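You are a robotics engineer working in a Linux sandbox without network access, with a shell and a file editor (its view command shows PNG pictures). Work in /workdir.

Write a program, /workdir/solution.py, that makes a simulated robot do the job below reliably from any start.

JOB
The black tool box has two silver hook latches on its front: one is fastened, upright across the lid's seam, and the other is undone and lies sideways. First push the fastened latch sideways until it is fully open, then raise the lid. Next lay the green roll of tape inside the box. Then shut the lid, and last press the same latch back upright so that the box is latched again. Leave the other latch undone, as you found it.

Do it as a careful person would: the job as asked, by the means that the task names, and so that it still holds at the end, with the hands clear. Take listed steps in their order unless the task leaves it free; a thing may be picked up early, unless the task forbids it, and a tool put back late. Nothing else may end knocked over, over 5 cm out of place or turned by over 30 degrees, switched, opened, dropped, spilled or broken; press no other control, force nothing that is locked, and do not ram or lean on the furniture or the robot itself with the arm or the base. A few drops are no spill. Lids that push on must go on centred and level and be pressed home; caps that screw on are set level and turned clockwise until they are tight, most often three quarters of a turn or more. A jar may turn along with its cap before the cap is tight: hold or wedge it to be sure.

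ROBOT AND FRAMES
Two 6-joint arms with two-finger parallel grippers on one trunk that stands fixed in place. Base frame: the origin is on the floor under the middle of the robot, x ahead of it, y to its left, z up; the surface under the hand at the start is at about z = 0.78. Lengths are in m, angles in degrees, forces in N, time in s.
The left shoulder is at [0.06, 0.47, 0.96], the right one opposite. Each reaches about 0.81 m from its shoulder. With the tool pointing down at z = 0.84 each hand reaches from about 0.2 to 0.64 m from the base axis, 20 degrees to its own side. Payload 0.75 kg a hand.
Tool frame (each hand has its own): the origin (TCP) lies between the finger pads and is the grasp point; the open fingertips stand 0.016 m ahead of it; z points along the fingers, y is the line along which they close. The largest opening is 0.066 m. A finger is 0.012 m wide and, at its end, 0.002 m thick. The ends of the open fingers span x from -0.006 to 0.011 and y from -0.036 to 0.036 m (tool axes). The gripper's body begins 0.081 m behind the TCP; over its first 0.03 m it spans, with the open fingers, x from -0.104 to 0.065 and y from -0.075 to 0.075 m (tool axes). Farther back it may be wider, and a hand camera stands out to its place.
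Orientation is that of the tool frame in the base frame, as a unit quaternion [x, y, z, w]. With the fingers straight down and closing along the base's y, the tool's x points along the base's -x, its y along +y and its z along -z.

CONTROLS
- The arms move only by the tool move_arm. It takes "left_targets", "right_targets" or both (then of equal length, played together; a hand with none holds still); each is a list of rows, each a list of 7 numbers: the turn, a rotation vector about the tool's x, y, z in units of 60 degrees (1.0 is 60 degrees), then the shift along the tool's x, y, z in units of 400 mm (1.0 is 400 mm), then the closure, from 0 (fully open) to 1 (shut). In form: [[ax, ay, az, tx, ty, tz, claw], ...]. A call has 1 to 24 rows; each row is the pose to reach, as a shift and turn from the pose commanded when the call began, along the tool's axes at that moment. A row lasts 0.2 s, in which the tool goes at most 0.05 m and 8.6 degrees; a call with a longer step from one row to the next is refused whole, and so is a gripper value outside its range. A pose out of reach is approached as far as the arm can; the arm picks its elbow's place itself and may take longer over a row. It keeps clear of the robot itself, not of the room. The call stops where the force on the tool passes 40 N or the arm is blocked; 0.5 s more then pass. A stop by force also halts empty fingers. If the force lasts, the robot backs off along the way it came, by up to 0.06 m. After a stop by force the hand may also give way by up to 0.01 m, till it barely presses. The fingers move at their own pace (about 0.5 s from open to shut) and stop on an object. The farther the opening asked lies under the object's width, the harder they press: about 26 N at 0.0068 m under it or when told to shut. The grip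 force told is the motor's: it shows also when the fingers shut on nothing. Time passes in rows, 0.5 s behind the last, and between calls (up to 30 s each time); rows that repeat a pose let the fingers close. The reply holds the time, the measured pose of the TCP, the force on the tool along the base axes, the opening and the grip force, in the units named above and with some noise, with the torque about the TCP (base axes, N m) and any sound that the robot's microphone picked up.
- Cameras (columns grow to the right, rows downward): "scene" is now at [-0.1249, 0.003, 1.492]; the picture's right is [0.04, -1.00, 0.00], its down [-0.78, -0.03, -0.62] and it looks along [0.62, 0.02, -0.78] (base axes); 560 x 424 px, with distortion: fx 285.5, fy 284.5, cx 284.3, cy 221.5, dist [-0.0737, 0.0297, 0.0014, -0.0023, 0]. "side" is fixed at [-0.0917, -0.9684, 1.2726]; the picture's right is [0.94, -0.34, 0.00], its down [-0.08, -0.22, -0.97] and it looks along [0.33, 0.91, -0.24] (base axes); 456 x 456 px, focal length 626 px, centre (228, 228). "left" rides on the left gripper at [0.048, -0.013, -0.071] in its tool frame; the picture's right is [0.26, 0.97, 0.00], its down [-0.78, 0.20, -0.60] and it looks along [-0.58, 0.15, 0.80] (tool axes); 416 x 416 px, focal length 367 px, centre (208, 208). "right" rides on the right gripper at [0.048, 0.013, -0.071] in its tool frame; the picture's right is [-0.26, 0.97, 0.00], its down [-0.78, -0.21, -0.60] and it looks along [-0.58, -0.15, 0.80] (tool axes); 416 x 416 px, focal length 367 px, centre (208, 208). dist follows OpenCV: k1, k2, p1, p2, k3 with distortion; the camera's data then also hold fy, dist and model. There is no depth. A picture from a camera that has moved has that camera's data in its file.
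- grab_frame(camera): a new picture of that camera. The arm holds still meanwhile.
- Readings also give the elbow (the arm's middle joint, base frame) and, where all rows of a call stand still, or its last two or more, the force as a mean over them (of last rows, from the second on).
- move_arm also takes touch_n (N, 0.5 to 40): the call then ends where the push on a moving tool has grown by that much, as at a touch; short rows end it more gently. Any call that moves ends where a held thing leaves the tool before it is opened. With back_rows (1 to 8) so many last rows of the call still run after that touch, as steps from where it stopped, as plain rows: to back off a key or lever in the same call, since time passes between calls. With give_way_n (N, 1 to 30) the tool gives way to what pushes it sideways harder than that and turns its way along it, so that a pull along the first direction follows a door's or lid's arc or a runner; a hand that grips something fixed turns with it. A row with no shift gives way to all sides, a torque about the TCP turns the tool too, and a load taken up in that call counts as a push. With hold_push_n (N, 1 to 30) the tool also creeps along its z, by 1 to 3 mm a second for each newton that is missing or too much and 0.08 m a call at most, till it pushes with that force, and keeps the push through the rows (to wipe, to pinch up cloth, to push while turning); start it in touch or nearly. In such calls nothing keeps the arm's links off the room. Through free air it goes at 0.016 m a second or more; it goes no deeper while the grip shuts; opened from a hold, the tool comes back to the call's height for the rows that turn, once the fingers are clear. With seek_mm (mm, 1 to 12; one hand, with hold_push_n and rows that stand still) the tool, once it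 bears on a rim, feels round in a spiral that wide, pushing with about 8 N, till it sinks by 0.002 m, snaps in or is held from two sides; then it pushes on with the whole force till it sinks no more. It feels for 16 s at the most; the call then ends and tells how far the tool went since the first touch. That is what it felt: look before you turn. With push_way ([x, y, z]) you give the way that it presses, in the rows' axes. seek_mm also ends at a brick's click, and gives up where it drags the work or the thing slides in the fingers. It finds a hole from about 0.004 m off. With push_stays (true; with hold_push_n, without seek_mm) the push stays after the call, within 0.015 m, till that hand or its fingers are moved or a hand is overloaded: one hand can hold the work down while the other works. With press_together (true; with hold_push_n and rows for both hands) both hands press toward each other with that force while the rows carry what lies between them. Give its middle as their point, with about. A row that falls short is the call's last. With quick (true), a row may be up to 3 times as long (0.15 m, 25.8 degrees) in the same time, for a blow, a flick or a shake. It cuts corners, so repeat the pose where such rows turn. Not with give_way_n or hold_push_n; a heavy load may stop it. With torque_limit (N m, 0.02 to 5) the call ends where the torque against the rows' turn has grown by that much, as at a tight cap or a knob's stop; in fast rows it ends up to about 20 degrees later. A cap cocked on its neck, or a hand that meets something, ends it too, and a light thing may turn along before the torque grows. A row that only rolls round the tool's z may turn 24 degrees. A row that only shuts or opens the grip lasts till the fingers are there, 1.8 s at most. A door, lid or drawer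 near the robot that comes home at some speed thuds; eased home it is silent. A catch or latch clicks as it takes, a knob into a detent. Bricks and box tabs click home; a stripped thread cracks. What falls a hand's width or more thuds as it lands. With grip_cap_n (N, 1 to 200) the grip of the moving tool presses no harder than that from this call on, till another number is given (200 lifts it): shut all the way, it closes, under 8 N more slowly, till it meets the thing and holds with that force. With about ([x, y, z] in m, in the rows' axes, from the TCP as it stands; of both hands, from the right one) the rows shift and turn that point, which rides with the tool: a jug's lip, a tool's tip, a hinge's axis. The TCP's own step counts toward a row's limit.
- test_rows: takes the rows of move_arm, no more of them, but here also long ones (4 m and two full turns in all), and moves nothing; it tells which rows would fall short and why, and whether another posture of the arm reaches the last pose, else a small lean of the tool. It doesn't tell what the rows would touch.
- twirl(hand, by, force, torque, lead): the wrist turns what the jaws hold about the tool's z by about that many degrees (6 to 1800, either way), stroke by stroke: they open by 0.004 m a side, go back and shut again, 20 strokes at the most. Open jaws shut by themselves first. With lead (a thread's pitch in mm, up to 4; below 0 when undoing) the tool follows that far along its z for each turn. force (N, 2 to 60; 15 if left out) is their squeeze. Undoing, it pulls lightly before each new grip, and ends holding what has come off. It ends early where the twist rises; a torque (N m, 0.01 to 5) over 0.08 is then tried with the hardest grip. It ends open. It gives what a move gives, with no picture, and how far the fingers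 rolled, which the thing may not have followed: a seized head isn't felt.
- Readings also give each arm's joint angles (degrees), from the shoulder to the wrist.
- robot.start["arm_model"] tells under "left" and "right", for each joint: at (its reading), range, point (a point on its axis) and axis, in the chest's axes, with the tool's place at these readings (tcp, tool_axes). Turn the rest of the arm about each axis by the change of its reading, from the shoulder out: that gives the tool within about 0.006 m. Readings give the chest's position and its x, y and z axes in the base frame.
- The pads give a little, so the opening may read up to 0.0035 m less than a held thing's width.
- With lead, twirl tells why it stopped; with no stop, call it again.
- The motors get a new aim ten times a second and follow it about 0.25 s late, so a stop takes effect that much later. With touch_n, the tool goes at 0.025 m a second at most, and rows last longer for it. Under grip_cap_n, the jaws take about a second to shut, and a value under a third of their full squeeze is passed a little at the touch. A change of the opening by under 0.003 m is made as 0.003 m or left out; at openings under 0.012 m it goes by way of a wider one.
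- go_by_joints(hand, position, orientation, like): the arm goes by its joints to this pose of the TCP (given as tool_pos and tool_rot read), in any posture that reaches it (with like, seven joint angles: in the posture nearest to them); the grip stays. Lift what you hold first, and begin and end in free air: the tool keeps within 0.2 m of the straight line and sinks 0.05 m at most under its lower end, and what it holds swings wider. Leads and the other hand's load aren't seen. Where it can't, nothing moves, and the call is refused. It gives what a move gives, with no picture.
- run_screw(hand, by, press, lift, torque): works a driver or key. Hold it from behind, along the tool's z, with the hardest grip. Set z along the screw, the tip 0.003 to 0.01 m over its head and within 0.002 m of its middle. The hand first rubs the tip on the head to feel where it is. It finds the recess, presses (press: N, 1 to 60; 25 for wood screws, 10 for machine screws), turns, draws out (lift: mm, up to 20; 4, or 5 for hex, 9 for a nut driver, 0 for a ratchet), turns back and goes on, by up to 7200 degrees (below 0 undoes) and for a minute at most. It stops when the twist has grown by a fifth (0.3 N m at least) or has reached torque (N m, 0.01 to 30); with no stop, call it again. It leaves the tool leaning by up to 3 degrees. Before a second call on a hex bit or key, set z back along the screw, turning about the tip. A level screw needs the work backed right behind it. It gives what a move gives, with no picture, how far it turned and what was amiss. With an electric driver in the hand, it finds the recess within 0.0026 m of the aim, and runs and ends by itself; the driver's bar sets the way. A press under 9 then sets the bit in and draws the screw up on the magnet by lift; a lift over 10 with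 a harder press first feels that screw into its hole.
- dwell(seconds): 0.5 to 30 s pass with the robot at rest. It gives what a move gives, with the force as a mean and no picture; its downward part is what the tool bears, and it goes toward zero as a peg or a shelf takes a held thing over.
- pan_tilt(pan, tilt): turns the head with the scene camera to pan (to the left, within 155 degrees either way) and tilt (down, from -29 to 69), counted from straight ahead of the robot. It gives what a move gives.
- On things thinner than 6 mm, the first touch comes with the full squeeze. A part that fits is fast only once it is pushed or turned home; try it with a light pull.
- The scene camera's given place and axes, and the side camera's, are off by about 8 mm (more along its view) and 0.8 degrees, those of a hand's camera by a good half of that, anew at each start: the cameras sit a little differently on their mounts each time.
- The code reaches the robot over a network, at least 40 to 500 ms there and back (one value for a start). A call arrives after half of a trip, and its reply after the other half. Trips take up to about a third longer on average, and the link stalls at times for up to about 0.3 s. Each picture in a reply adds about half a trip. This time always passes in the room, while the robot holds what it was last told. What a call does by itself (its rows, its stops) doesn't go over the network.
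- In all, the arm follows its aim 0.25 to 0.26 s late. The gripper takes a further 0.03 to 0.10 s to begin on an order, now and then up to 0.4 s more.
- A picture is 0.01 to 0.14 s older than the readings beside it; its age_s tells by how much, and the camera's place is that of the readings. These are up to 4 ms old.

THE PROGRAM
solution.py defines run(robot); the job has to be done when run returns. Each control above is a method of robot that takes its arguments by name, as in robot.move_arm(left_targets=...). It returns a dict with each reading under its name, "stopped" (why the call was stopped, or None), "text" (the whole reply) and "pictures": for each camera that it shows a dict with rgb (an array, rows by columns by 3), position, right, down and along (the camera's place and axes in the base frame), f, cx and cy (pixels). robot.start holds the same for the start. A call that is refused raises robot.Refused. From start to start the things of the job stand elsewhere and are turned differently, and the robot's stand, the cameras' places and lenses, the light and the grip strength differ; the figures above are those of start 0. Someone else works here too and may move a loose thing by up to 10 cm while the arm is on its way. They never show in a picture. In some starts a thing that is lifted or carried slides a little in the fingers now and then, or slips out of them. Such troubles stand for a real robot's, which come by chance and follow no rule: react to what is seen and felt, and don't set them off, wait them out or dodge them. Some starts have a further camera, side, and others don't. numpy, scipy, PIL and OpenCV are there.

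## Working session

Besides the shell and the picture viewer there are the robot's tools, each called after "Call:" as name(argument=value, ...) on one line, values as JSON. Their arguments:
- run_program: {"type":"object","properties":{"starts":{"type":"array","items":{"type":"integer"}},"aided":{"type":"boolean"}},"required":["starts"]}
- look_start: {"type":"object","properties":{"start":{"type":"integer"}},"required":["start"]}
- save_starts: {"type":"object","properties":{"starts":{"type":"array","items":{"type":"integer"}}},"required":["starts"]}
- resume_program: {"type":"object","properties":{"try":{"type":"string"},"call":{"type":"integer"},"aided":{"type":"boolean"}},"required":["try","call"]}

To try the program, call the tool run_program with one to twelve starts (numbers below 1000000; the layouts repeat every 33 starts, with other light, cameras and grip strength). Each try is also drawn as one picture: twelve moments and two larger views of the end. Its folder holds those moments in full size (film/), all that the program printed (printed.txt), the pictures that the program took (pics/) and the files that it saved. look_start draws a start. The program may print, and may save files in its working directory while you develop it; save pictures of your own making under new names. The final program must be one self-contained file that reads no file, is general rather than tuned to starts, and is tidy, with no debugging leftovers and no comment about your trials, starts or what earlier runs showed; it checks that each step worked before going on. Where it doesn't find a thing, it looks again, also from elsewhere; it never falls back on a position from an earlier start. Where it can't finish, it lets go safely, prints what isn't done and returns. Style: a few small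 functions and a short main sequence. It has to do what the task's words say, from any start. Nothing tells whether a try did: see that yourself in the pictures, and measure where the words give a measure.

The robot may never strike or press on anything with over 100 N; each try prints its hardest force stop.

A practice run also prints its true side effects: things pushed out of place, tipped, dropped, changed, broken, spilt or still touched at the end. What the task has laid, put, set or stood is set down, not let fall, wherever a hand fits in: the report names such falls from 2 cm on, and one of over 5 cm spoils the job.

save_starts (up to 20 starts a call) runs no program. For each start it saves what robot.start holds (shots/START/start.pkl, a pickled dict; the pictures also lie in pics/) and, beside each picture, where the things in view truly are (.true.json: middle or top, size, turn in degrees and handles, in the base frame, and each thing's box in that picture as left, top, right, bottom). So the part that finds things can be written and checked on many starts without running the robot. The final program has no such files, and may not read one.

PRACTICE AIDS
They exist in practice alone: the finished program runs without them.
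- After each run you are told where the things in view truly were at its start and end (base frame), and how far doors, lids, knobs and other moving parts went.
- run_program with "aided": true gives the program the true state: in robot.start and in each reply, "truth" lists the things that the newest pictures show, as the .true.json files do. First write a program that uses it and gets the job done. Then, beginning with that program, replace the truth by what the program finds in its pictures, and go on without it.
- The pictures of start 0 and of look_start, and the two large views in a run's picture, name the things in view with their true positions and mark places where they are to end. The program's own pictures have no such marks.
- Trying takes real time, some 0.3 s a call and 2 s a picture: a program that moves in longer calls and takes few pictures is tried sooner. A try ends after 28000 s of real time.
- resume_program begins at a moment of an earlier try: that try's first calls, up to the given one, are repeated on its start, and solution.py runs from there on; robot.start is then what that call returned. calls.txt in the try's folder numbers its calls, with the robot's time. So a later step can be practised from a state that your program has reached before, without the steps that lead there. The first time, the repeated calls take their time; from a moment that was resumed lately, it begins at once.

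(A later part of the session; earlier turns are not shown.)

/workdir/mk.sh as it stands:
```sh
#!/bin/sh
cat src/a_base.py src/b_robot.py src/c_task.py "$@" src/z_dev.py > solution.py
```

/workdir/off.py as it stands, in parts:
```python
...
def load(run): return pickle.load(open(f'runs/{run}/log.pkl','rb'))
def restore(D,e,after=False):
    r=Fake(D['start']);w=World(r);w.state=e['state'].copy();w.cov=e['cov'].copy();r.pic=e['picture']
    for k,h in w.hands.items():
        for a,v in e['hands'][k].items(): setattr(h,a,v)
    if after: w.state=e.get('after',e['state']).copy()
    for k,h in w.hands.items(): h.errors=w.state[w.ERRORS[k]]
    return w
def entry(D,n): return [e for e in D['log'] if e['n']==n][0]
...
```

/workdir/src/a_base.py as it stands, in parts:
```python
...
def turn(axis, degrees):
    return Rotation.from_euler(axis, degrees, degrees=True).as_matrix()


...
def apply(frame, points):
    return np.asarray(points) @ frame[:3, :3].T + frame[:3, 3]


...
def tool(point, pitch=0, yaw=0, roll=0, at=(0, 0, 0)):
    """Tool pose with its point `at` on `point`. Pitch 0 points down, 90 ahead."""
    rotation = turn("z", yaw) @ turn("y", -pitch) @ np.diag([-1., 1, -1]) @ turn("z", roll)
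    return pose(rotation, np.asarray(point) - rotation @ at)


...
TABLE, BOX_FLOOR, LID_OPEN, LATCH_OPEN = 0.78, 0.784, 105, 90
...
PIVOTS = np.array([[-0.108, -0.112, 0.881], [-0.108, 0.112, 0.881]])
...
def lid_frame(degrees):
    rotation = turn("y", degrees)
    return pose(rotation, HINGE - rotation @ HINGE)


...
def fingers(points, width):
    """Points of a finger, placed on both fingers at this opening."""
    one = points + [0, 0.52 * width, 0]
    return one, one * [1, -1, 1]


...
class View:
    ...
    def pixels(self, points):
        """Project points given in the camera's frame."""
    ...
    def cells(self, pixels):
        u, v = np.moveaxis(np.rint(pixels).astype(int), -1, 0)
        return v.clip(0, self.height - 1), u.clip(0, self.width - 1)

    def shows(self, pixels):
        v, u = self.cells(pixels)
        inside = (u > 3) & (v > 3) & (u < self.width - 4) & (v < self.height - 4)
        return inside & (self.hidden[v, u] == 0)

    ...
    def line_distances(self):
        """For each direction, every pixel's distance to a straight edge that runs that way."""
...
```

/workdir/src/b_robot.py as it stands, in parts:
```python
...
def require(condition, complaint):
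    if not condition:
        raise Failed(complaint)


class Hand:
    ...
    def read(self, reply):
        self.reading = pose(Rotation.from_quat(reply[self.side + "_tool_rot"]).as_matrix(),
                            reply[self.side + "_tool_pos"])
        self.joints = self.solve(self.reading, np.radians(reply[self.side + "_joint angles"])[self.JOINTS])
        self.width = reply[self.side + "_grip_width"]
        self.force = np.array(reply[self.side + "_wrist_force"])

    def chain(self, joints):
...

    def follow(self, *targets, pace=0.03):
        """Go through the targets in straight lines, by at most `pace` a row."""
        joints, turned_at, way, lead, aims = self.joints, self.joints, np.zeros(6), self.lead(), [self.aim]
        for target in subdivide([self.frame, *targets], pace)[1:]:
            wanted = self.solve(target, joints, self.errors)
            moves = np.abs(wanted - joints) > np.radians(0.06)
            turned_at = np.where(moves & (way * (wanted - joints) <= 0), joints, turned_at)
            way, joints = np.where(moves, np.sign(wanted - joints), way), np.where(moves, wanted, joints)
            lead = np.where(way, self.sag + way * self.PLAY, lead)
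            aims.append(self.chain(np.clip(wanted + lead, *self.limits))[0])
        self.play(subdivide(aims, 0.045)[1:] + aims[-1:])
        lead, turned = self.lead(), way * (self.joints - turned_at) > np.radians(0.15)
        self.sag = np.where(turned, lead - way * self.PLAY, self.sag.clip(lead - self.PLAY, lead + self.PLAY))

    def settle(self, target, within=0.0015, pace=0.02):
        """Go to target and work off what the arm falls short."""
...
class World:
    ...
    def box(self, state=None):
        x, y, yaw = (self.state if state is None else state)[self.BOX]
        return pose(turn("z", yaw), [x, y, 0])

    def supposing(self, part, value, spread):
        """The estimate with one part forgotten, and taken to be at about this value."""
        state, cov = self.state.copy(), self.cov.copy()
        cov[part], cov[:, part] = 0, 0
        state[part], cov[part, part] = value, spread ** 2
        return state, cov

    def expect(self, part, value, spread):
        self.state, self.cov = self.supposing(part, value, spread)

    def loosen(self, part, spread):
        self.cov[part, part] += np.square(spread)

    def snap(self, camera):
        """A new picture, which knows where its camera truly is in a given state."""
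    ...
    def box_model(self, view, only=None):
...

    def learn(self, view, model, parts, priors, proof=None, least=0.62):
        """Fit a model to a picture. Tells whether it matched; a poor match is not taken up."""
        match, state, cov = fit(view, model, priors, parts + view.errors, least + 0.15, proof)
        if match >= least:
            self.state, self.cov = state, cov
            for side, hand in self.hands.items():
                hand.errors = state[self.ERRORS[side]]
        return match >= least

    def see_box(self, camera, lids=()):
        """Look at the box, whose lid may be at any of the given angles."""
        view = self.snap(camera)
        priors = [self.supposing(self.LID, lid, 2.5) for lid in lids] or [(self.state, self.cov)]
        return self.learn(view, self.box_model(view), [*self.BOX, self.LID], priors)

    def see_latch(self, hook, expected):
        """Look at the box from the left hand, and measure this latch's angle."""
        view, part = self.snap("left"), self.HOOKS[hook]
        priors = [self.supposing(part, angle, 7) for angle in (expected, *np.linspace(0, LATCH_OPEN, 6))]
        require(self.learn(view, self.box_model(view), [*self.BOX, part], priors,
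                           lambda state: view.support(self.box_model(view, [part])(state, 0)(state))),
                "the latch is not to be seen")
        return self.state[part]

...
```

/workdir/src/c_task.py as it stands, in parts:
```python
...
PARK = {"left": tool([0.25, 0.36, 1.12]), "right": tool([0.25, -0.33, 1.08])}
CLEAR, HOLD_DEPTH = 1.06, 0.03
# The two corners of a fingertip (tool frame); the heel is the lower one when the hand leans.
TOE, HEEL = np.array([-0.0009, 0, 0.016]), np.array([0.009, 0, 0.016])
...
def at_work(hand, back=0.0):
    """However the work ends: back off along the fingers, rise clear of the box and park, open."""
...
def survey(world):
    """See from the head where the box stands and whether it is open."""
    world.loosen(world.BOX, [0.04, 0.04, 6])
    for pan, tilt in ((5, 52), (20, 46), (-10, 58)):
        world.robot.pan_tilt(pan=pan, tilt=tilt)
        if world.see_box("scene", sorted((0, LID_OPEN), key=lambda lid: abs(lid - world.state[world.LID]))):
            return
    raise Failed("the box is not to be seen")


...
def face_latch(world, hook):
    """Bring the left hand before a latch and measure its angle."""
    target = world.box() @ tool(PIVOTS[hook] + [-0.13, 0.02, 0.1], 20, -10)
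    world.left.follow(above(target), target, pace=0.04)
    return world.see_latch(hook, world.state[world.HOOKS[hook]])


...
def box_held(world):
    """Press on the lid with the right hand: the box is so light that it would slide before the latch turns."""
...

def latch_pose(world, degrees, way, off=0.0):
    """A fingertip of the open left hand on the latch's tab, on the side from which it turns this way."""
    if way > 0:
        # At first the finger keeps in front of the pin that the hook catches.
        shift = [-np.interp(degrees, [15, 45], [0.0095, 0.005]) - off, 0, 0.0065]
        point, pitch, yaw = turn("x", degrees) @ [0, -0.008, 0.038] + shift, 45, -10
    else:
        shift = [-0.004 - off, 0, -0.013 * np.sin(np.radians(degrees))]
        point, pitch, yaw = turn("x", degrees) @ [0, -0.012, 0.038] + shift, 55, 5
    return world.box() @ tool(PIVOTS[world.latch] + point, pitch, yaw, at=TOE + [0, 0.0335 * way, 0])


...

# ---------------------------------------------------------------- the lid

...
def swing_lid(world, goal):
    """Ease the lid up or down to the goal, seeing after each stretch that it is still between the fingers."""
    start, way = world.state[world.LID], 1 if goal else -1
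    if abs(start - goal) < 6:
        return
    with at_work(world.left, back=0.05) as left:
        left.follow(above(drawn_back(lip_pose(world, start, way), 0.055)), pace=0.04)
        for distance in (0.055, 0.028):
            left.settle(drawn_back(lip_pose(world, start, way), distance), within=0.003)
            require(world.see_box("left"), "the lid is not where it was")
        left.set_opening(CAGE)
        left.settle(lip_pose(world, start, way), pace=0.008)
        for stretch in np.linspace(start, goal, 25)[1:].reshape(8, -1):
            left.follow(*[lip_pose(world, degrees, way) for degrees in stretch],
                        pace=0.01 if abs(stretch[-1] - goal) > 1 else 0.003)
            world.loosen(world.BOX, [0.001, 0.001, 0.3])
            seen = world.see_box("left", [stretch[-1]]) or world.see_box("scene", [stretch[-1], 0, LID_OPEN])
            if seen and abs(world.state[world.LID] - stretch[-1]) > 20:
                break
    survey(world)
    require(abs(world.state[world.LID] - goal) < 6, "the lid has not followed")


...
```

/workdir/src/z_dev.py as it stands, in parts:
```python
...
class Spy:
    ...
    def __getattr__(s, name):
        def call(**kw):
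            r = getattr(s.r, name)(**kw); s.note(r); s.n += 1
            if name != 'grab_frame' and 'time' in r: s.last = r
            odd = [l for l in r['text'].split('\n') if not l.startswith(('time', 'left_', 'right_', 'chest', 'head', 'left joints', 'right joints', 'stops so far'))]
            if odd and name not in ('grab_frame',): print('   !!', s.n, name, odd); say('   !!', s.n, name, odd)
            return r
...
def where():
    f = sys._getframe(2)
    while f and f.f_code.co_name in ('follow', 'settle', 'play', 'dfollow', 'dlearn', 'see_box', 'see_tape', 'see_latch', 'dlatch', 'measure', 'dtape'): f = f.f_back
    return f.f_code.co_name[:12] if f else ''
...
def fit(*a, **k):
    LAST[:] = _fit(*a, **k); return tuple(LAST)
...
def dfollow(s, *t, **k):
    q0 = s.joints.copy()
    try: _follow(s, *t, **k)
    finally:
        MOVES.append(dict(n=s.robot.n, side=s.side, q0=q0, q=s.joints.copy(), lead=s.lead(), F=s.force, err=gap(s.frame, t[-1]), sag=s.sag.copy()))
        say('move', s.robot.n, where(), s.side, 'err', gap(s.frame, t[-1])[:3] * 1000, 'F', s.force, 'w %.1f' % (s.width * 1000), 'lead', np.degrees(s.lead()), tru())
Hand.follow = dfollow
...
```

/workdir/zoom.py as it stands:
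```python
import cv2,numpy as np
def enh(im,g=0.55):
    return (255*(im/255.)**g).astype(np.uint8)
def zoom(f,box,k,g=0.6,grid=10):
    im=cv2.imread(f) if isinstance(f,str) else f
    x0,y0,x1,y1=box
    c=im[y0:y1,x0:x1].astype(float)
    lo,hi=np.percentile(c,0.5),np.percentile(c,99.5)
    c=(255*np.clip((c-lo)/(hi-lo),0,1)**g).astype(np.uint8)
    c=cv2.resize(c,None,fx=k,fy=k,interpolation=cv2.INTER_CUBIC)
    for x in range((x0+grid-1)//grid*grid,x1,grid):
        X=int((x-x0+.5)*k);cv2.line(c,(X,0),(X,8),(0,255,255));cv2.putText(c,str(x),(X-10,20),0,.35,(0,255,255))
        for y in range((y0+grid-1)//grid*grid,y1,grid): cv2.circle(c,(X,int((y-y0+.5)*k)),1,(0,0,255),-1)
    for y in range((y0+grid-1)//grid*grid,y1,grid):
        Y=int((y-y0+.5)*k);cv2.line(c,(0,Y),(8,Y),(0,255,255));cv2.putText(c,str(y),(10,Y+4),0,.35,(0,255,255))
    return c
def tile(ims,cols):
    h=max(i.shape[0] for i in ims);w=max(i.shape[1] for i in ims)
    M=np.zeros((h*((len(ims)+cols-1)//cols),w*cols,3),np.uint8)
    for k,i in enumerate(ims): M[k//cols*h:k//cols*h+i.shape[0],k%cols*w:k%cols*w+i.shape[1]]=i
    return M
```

View /workdir/v/a.png

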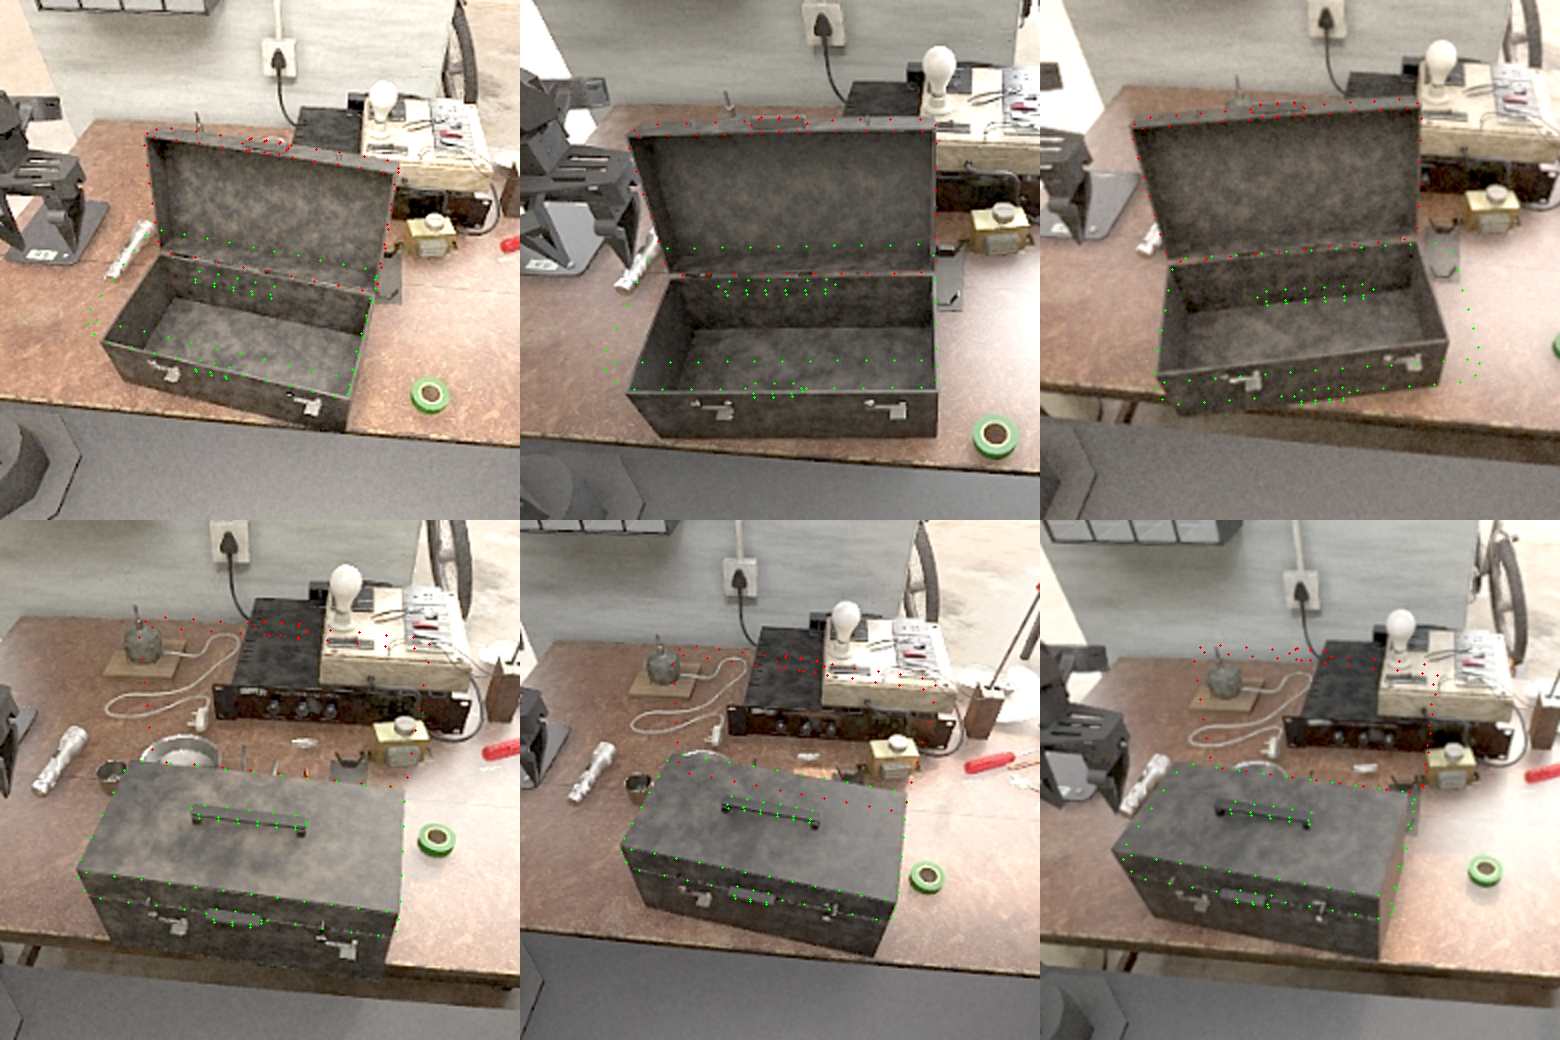

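```bash
cd /workdir && cat > lidtest.py <<'E'
from off import *
from multiprocessing import Pool
import os
def lsd(v,d,P,tol=1.5):
    P=P[v.shows(P[:,0])];du,dv=(P[:,1]-P[:,0]).T
    bins=np.rint(np.arctan2(dv,du)/np.pi*v.BINS).astype(int)%v.BINS
    return (d[(bins,*v.cells(P[:,0]))]<tol).mean()
def job(a):
    r,n=a;D=load(r);e=entry(D,n);w=restore(D,e);v=w.snap('scene');T=e['truth']['tool box lid']['now'];d=v.line_distances()
    out=[]
    for lid in (0,105):
        m=w.box_model(v);match,st,cov=fit(v,m,[w.supposing(w.LID,lid,2.5)],[*w.BOX,w.LID]+v.errors,0.77)
        P=w.box_model(v,[w.LID])(st,0)(st)
        out.append((match,lsd(v,d,m(st,0)(st)),lsd(v,d,P)))
    return r,n,e['where'],T,out
if __name__=='__main__':
    jobs=[]
    for r in sorted(glob.glob('runs/01[56]_*')):
        D=load(r[5:]);L=[e for e in D['log'] if e['camera']=='scene' and 'match' in e]
        seen=set()
        for e in L:
            k=(e['where'],round(e['truth']['tool box lid']['now']))
            if k not in seen: jobs.append((r[5:],e['n']))
            seen.add(k)
    with Pool(os.cpu_count()) as p:
        for r,n,wh,T,out in p.map(job,jobs): print(r,n,wh,'true',T,' | '.join('%.2f lines %.2f lid %.2f'%o for o in out))
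E
OMP_NUM_THREADS=1 OPENBLAS_NUM_THREADS=1 timeout 560 python3 lidtest.py
```

```text
015_start12 4 survey true -0.0 0.95 lines 0.51 lid 0.58 | 0.63 lines 0.31 lid 0.28
015_start12 71 survey true 105.0 0.72 lines 0.44 lid 0.33 | 0.85 lines 0.68 lid 0.59
015_start13 5 survey true -0.0 0.88 lines 0.54 lid 0.63 | 0.61 lines 0.25 lid 0.22
015_start13 114 survey true 105.0 0.58 lines 0.42 lid 0.40 | 0.87 lines 0.60 lid 0.52
015_start13 218 survey true 67.3 0.64 lines 0.39 lid 0.36 | 0.82 lines 0.50 lid 0.27
015_start18 4 survey true -0.0 0.95 lines 0.69 lid 0.81 | 0.62 lines 0.24 lid 0.13
015_start18 72 survey true 105.0 0.68 lines 0.42 lid 0.45 | 0.88 lines 0.74 lid 0.65
015_start25 4 survey true -0.0 0.91 lines 0.60 lid 0.65 | 0.66 lines 0.25 lid 0.25
015_start25 66 survey true 105.0 0.59 lines 0.32 lid 0.36 | 0.84 lines 0.65 lid 0.56
015_start29 4 survey true -0.0 0.95 lines 0.62 lid 0.74 | 0.66 lines 0.28 lid 0.21
015_start29 151 survey true 105.0 0.64 lines 0.46 lid 0.43 | 0.88 lines 0.73 lid 0.67
015_start3 4 survey true -0.0 0.98 lines 0.71 lid 0.81 | 0.67 lines 0.25 lid 0.18
015_start3 114 survey true 105.0 0.78 lines 0.53 lid 0.32 | 0.84 lines 0.68 lid 0.59
016_start10 4 survey true -0.0 0.95 lines 0.61 lid 0.72 | 0.58 lines 0.37 lid 0.36
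016_start10 68 survey true 105.0 0.78 lines 0.51 lid 0.36 | 0.94 lines 0.65 lid 0.44
016_start13 5 survey true -0.0 0.78 lines 0.45 lid 0.56 | 0.63 lines 0.29 lid 0.28
016_start13 61 swing_lid true 105.0 0.73 lines 0.45 lid 0.34 | 0.84 lines 0.61 lid 0.52
016_start13 68 survey true 105.0 0.56 lines 0.45 lid 0.41 | 0.87 lines 0.65 lid 0.48
016_start17 4 survey true -0.0 0.96 lines 0.71 lid 0.77 | 0.60 lines 0.24 lid 0.20
016_start17 63 swing_lid true 105.0 0.68 lines 0.39 lid 0.19 | 0.82 lines 0.65 lid 0.58
016_start17 70 survey true 105.0 0.65 lines 0.45 lid 0.42 | 0.89 lines 0.71 lid 0.67
016_start19 4 survey true -0.0 0.94 lines 0.68 lid 0.76 | 0.75 lines 0.37 lid 0.25
016_start19 64 swing_lid true 105.0 0.66 lines 0.35 lid 0.11 | 0.92 lines 0.78 lid 0.62
016_start19 71 survey true 105.0 0.74 lines 0.50 lid 0.48 | 0.93 lines 0.81 lid 0.78
016_start19 126 swing_lid true 81.9 0.72 lines 0.48 lid 0.29 | 0.77 lines 0.64 lid 0.36
016_start21 4 survey true -0.0 0.94 lines 0.67 lid 0.69 | 0.58 lines 0.27 lid 0.17
016_start21 64 swing_lid true 105.0 0.68 lines 0.39 lid 0.19 | 0.79 lines 0.65 lid 0.60
016_start21 71 survey true 105.0 0.69 lines 0.34 lid 0.35 | 0.89 lines 0.68 lid 0.65
016_start22 4 survey true -0.0 0.95 lines 0.70 lid 0.75 | 0.64 lines 0.29 lid 0.25
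016_start22 63 swing_lid true 105.0 0.77 lines 0.48 lid 0.32 | 0.90 lines 0.72 lid 0.59
016_start22 70 survey true 105.0 0.80 lines 0.50 lid 0.36 | 0.87 lines 0.78 lid 0.73
016_start25 4 survey true -0.0 0.89 lines 0.61 lid 0.65 | 0.63 lines 0.23 lid 0.21
016_start25 64 swing_lid true 105.0 0.72 lines 0.36 lid 0.18 | 0.81 lines 0.57 lid 0.40
016_start25 71 survey true 105.0 0.71 lines 0.37 lid 0.40 | 0.84 lines 0.63 lid 0.56
016_start29 4 survey true -0.0 0.96 lines 0.66 lid 0.78 | 0.71 lines 0.30 lid 0.20
016_start29 65 swing_lid true 105.0 0.72 lines 0.34 lid 0.18 | 0.79 lines 0.57 lid 0.44
016_start29 72 survey true 105.0 0.67 lines 0.31 lid 0.36 | 0.87 lines 0.66 lid 0.63
016_start3 4 survey true -0.0 0.98 lines 0.74 lid 0.81 | 0.68 lines 0.31 lid 0.17
016_start3 58 swing_lid true 65.4 0.81 lines 0.55 lid 0.37 | 0.81 lines 0.51 lid 0.19
016_start3 63 swing_lid true 105.0 0.79 lines 0.57 lid 0.36 | 0.89 lines 0.68 lid 0.48
016_start3 68 survey true 105.0 0.79 lines 0.58 lid 0.40 | 0.88 lines 0.65 lid 0.50
016_start32 4 survey true -0.0 0.94 lines 0.67 lid 0.75 | 0.64 lines 0.32 lid 0.34
016_start32 63 swing_lid true 105.0 0.66 lines 0.24 lid 0.09 | 0.81 lines 0.58 lid 0.48
016_start32 70 survey true 105.0 0.67 lines 0.47 lid 0.47 | 0.90 lines 0.73 lid 0.68
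016_start32 125 swing_lid true 22.8 0.64 lines 0.30 lid 0.29 | 0.58 lines 0.14 lid 0.04
016_start5 4 survey true -0.0 0.96 lines 0.73 lid 0.76 | 0.64 lines 0.22 lid 0.15
016_start5 65 swing_lid true 105.0 0.66 lines 0.23 lid 0.06 | 0.79 lines 0.62 lid 0.46
016_start5 72 survey true 105.0 0.71 lines 0.41 lid 0.37 | 0.89 lines 0.64 lid 0.52
016_start8 4 survey true -0.0 0.92 lines 0.66 lid 0.74 | 0.64 lines 0.32 lid 0.37
016_start8 62 swing_lid true 105.0 0.69 lines 0.42 lid 0.25 | 0.85 lines 0.68 lid 0.56
016_start8 69 survey true 105.0 0.68 lines 0.40 lid 0.35 | 0.85 lines 0.68 lid 0.55
```

```bash
cd /workdir && cat > lidtest2.py <<'E'
from off import *
import json
PANEL=np.stack(np.meshgrid(np.linspace(-0.085,0.07,12),np.linspace(-0.17,0.17,24),0.93),-1).reshape(-1,3)
def cue(w,v,st):
    px=v.pixels(apply(inv(v.camera(st))@w.box(st)@lid_frame(105),PANEL));L=v.log[v.cells(px)]
    g=L.mean(1);return np.std(g),np.mean(np.abs(g-np.median(g))<0.3),np.median(g),np.std(L[:,0]-L[:,2])
R={0:[],105:[]}
for r in sorted(glob.glob('runs/01[56]_*')):
    D=load(r[5:]);seen=set()
    for e in D['log']:
        if e['camera']=='scene' and e['where']=='survey':
            T=round(e['truth']['tool box lid']['now'])
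            if T in seen or T not in R: continue
            seen.add(T);w=restore(D,e,True);v=w.snap('scene');R[T].append(cue(w,v,w.state))
np.set_printoptions(precision=2)
for T in R: print(T);print(np.array(R[T]).T)
E
python3 lidtest2.py
```

```text
0
[[0.45 0.44 0.5  0.44 0.54 0.44 0.46 0.47 0.49 0.53 0.47 0.44 0.44 0.54 0.45 0.45 0.5  0.42]
 [0.62 0.65 0.48 0.66 0.56 0.7  0.54 0.62 0.55 0.47 0.65 0.66 0.66 0.58 0.72 0.67 0.58 0.71]
 [4.01 4.29 4.37 4.39 4.18 4.54 4.12 4.27 4.34 4.17 4.11 4.07 4.39 4.18 4.54 4.45 4.4  4.4 ]
 [0.16 0.16 0.18 0.18 0.17 0.17 0.16 0.16 0.18 0.17 0.17 0.18 0.18 0.17 0.17 0.18 0.18 0.17]]
105
[[0.17 0.18 0.2  0.17 0.14 0.2  0.19 0.19 0.17 0.19 0.15 0.16 0.17 0.15 0.2  0.2  0.17 0.22]
 [0.9  0.89 0.85 0.91 0.93 0.86 0.89 0.9  0.9  0.88 0.94 0.91 0.9  0.94 0.86 0.87 0.91 0.85]
 [3.64 3.84 4.02 3.9  3.82 4.03 3.84 3.84 3.85 3.72 3.59 3.64 3.91 3.82 4.   3.95 3.95 3.94]
 [0.04 0.03 0.02 0.03 0.03 0.03 0.03 0.03 0.02 0.04 0.02 0.02 0.03 0.03 0.03 0.02 0.02 0.02]]
```

```bash
cd /workdir && python3 - <<'E'
p='src/c_task.py';s=open(p).read()
a=s.index('def latch_pose');b=s.index('# ---------------------------------------------------------------- the lid')
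s=s[:a]+'''def latch_pose(world, degrees, way, push, off=0.0):
    """A fingertip of the open left hand on the latch's tab, on the side from which it turns this way.

    The finger is aimed `push` beyond the tab's face and `off` away from the box.
    """
    if way > 0:
        # At first the finger keeps in front of the pin that the hook catches.
        shift = [-np.interp(degrees, [15, 45], [0.0095, 0.005]) - off, 0, 0.0065]
        face, pitch, yaw = -0.008, 45, -10
    else:
        shift = [-0.004 - off, 0, -0.013 * np.sin(np.radians(degrees))]
        face, pitch, yaw = -0.012, 55, 5
    point = PIVOTS[world.latch] + turn("x", degrees) @ [0, face - way * push, TAB_RADIUS] + shift
    return world.box() @ tool(point, pitch, yaw, at=TOE + [0, 0.0335 * way, 0])


def swing_latch(world, goal):
    """Push the latch round to the goal in short strokes, each harder by what the last one fell short."""
    def measure(expected):
        world.loosen(world.BOX, [0.002, 0.003, 0.6])
        return world.see_latch(world.latch, np.clip(expected, 0, LATCH_OPEN))
    way, push = 1 if goal else -1, 0.004
    with box_held(world), at_work(world.left, back=0.04) as left:
        angle = face_latch(world, world.latch)
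        for off in (0.03, 0):
            left.settle(latch_pose(world, angle, way, -0.011, off))
            angle = measure(angle)
        for _ in range(8):
            if way * (goal - angle) < 1.5:
                break
            stroke = np.linspace(angle, angle + way * min(way * (goal - angle) + 4, 26), 6)
            left.follow(*[latch_pose(world, degrees, way, push) for degrees in stroke[1:]], pace=0.005, free=False)
            angle = measure(stroke[-1])
            push = np.clip(push + way * np.radians(stroke[-1] - angle) * TAB_RADIUS, 0.002, 0.025)
        left.follow(latch_pose(world, angle, way, -0.009), pace=0.005, free=False)
        left.follow(latch_pose(world, angle, way, -0.009, 0.02), pace=0.01)
        require(abs(measure(angle) - goal) < 3, "the latch has not come round")


'''+s[b:]
s=s.replace("CLEAR, HOLD_DEPTH = 1.06, 0.03","CLEAR, HOLD_DEPTH, TAB_RADIUS = 1.06, 0.03, 0.038")
s=s.replace("""            world.loosen(world.BOX, [0.001, 0.001, 0.3])
            seen = world.see_box("left", [stretch[-1]]) or world.see_box("scene", [stretch[-1], 0, LID_OPEN])
            if seen and abs(world.state[world.LID] - stretch[-1]) > 20:
                break
""","""            if left.heard_thud:
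                break
            world.loosen(world.BOX, [0.001, 0.001, 0.3])
            world.expect(world.LID, stretch[-1], 2.5)
            world.see_box("left")
""")
s=s.replace('''"""Ease the lid up or down to the goal, seeing after each stretch that it is still between the fingers."""''','''"""Ease the lid up or down to the goal, with a look after each stretch. A thud means that it has fallen."""''')
s=s.replace("""        if world.see_box("scene", sorted((0, LID_OPEN), key=lambda lid: abs(lid - world.state[world.LID]))):""","""        if world.see_whole_box():""")
open(p,'w').write(s)

p='src/b_robot.py';s=open(p).read()
s=s.replace('''    def follow(self, *targets, pace=0.03):
        """Go through the targets in straight lines, by at most `pace` a row."""''','''    def follow(self, *targets, pace=0.03, free=True):
        """Go through the targets in straight lines, by at most `pace` a row. In free air, learn the sag."""''')
s=s.replace('''        lead, turned = self.lead(), way * (self.joints - turned_at) > np.radians(0.15)
        self.sag = np.where(turned, lead - way * self.PLAY, self.sag.clip(lead - self.PLAY, lead + self.PLAY))
''','''        if free:
            lead, turned = self.lead(), way * (self.joints - turned_at) > np.radians(0.15)
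            self.sag = np.where(turned, lead - way * self.PLAY, self.sag.clip(lead - self.PLAY, lead + self.PLAY))
''')
s=s.replace('''        self.force = np.array(reply[self.side + "_wrist_force"])
''','''        self.heard_thud = "thud" in reply.get("text", "")
''')
s=s.replace('''    def learn(self, view, model, parts, priors, proof=None, least=0.62):
        """Fit a model to a picture. Tells whether it matched; a poor match is not taken up."""
        match, state, cov = fit(view, model, priors, parts + view.errors, least + 0.15, proof)''','''    def learn(self, view, model, parts, priors, proof=None, least=0.62, enough=0.77):
        """Fit a model to a picture. Tells whether it matched; a poor match is not taken up."""
        match, state, cov = fit(view, model, priors, parts + view.errors, enough, proof)''')
a=s.index('    def see_box');b=s.index('    def see_latch')
s=s[:a]+'''    def see_box(self, hand):
        """Look at the box from a hand."""
        view = self.snap(hand)
        return self.learn(view, self.box_model(view), [*self.BOX, self.LID], [(self.state, self.cov)])

    def see_whole_box(self):
        """Look at the box from the head. An open lid shows as a plain panel behind it, where else the bench shows."""
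        def panel_agrees(state):
            panel = np.stack(np.meshgrid(np.linspace(-0.085, 0.07, 12), np.linspace(-0.17, 0.17, 24), 0.93), -1)
            seen = apply(inv(view.camera(state)) @ self.box(state) @ lid_frame(LID_OPEN), panel.reshape(-1, 3))
            red, green, blue = view.log[view.cells(view.pixels(seen))].T
            return float((green.std() + 3 * (red - blue).std() < 0.6) == (state[self.LID] > LID_OPEN / 2))
        view = self.snap("scene")
        lids = sorted((0, LID_OPEN), key=lambda lid: abs(lid - self.state[self.LID]))
        priors = [self.supposing(self.LID, lid, 2.5) for lid in lids]
        return self.learn(view, self.box_model(view), [*self.BOX, self.LID], priors, panel_agrees, 0.72, 0.87)

'''+s[b:]
open(p,'w').write(s)
p='src/z_dev.py';s=open(p).read()
s=s.replace("'see_box', 'see_tape'","'see_box', 'see_whole_box', 'see_tape'").replace("F=s.force,","").replace("'F', s.force, ","'F', np.array(s.robot.last[s.side + '_wrist_force']), ")
s=s.replace("if odd and name not in ('grab_frame',): print","odd = [l for l in odd if name != 'grab_frame' or 'heard' in l]\n            if odd: print")
open(p,'w').write(s)
E
./mk.sh; python3 -c "
import pickle;d=pickle.load(open('shots/0/start.pkl','rb'));print(d.keys());print(d['text'][-600:])"; grep -n "\.force" src/*.py
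```

```text
dict_keys(['stopped', 'text', 'time', 'left_tool_pos', 'left_tool_rot', 'left_wrist_force', 'left_wrist_torque', 'left_grip_width', 'left_grasp_force', 'left_joint angles', 'left_elbow', 'right_tool_pos', 'right_tool_rot', 'right_wrist_force', 'right_wrist_torque', 'right_grip_width', 'right_grasp_force', 'right_joint angles', 'right_elbow', 'chest position', 'chest axes', 'head pan, tilt', 'pictures', 'arm_model'])
8, -0.02, -0.03]
left_grip_width: 0.0659
left_grasp_force: 0.1
left_joint angles: [49.9, 7.0, 0.0, 69.9, 0.0, 103.7, 49.9]
left_elbow: [0.121, 0.3969, 1.251]
right_tool_pos: [0.2845, -0.0581, 1.1177]
right_tool_rot: [-0.001, 1.0, -0.006, -0.003]
right_wrist_force: [-1.0, -0.8, -2.0]
right_wrist_torque: [0.08, -0.02, 0.01]
right_grip_width: 0.0659
right_grasp_force: 0.1
right_joint angles: [61.4, 29.4, 0.0, 36.0, 0.0, 115.4, 61.3]
right_elbow: [0.1549, -0.295, 1.1919]
chest position: [-0.0, -0.0, 0.9601]
chest axes: [[1.0, 0.0, 0.0], [0.0, 1.0, 0.0], [0.0, 0.0, 1.0]]
head pan, tilt: [2.1, 51.5]
```

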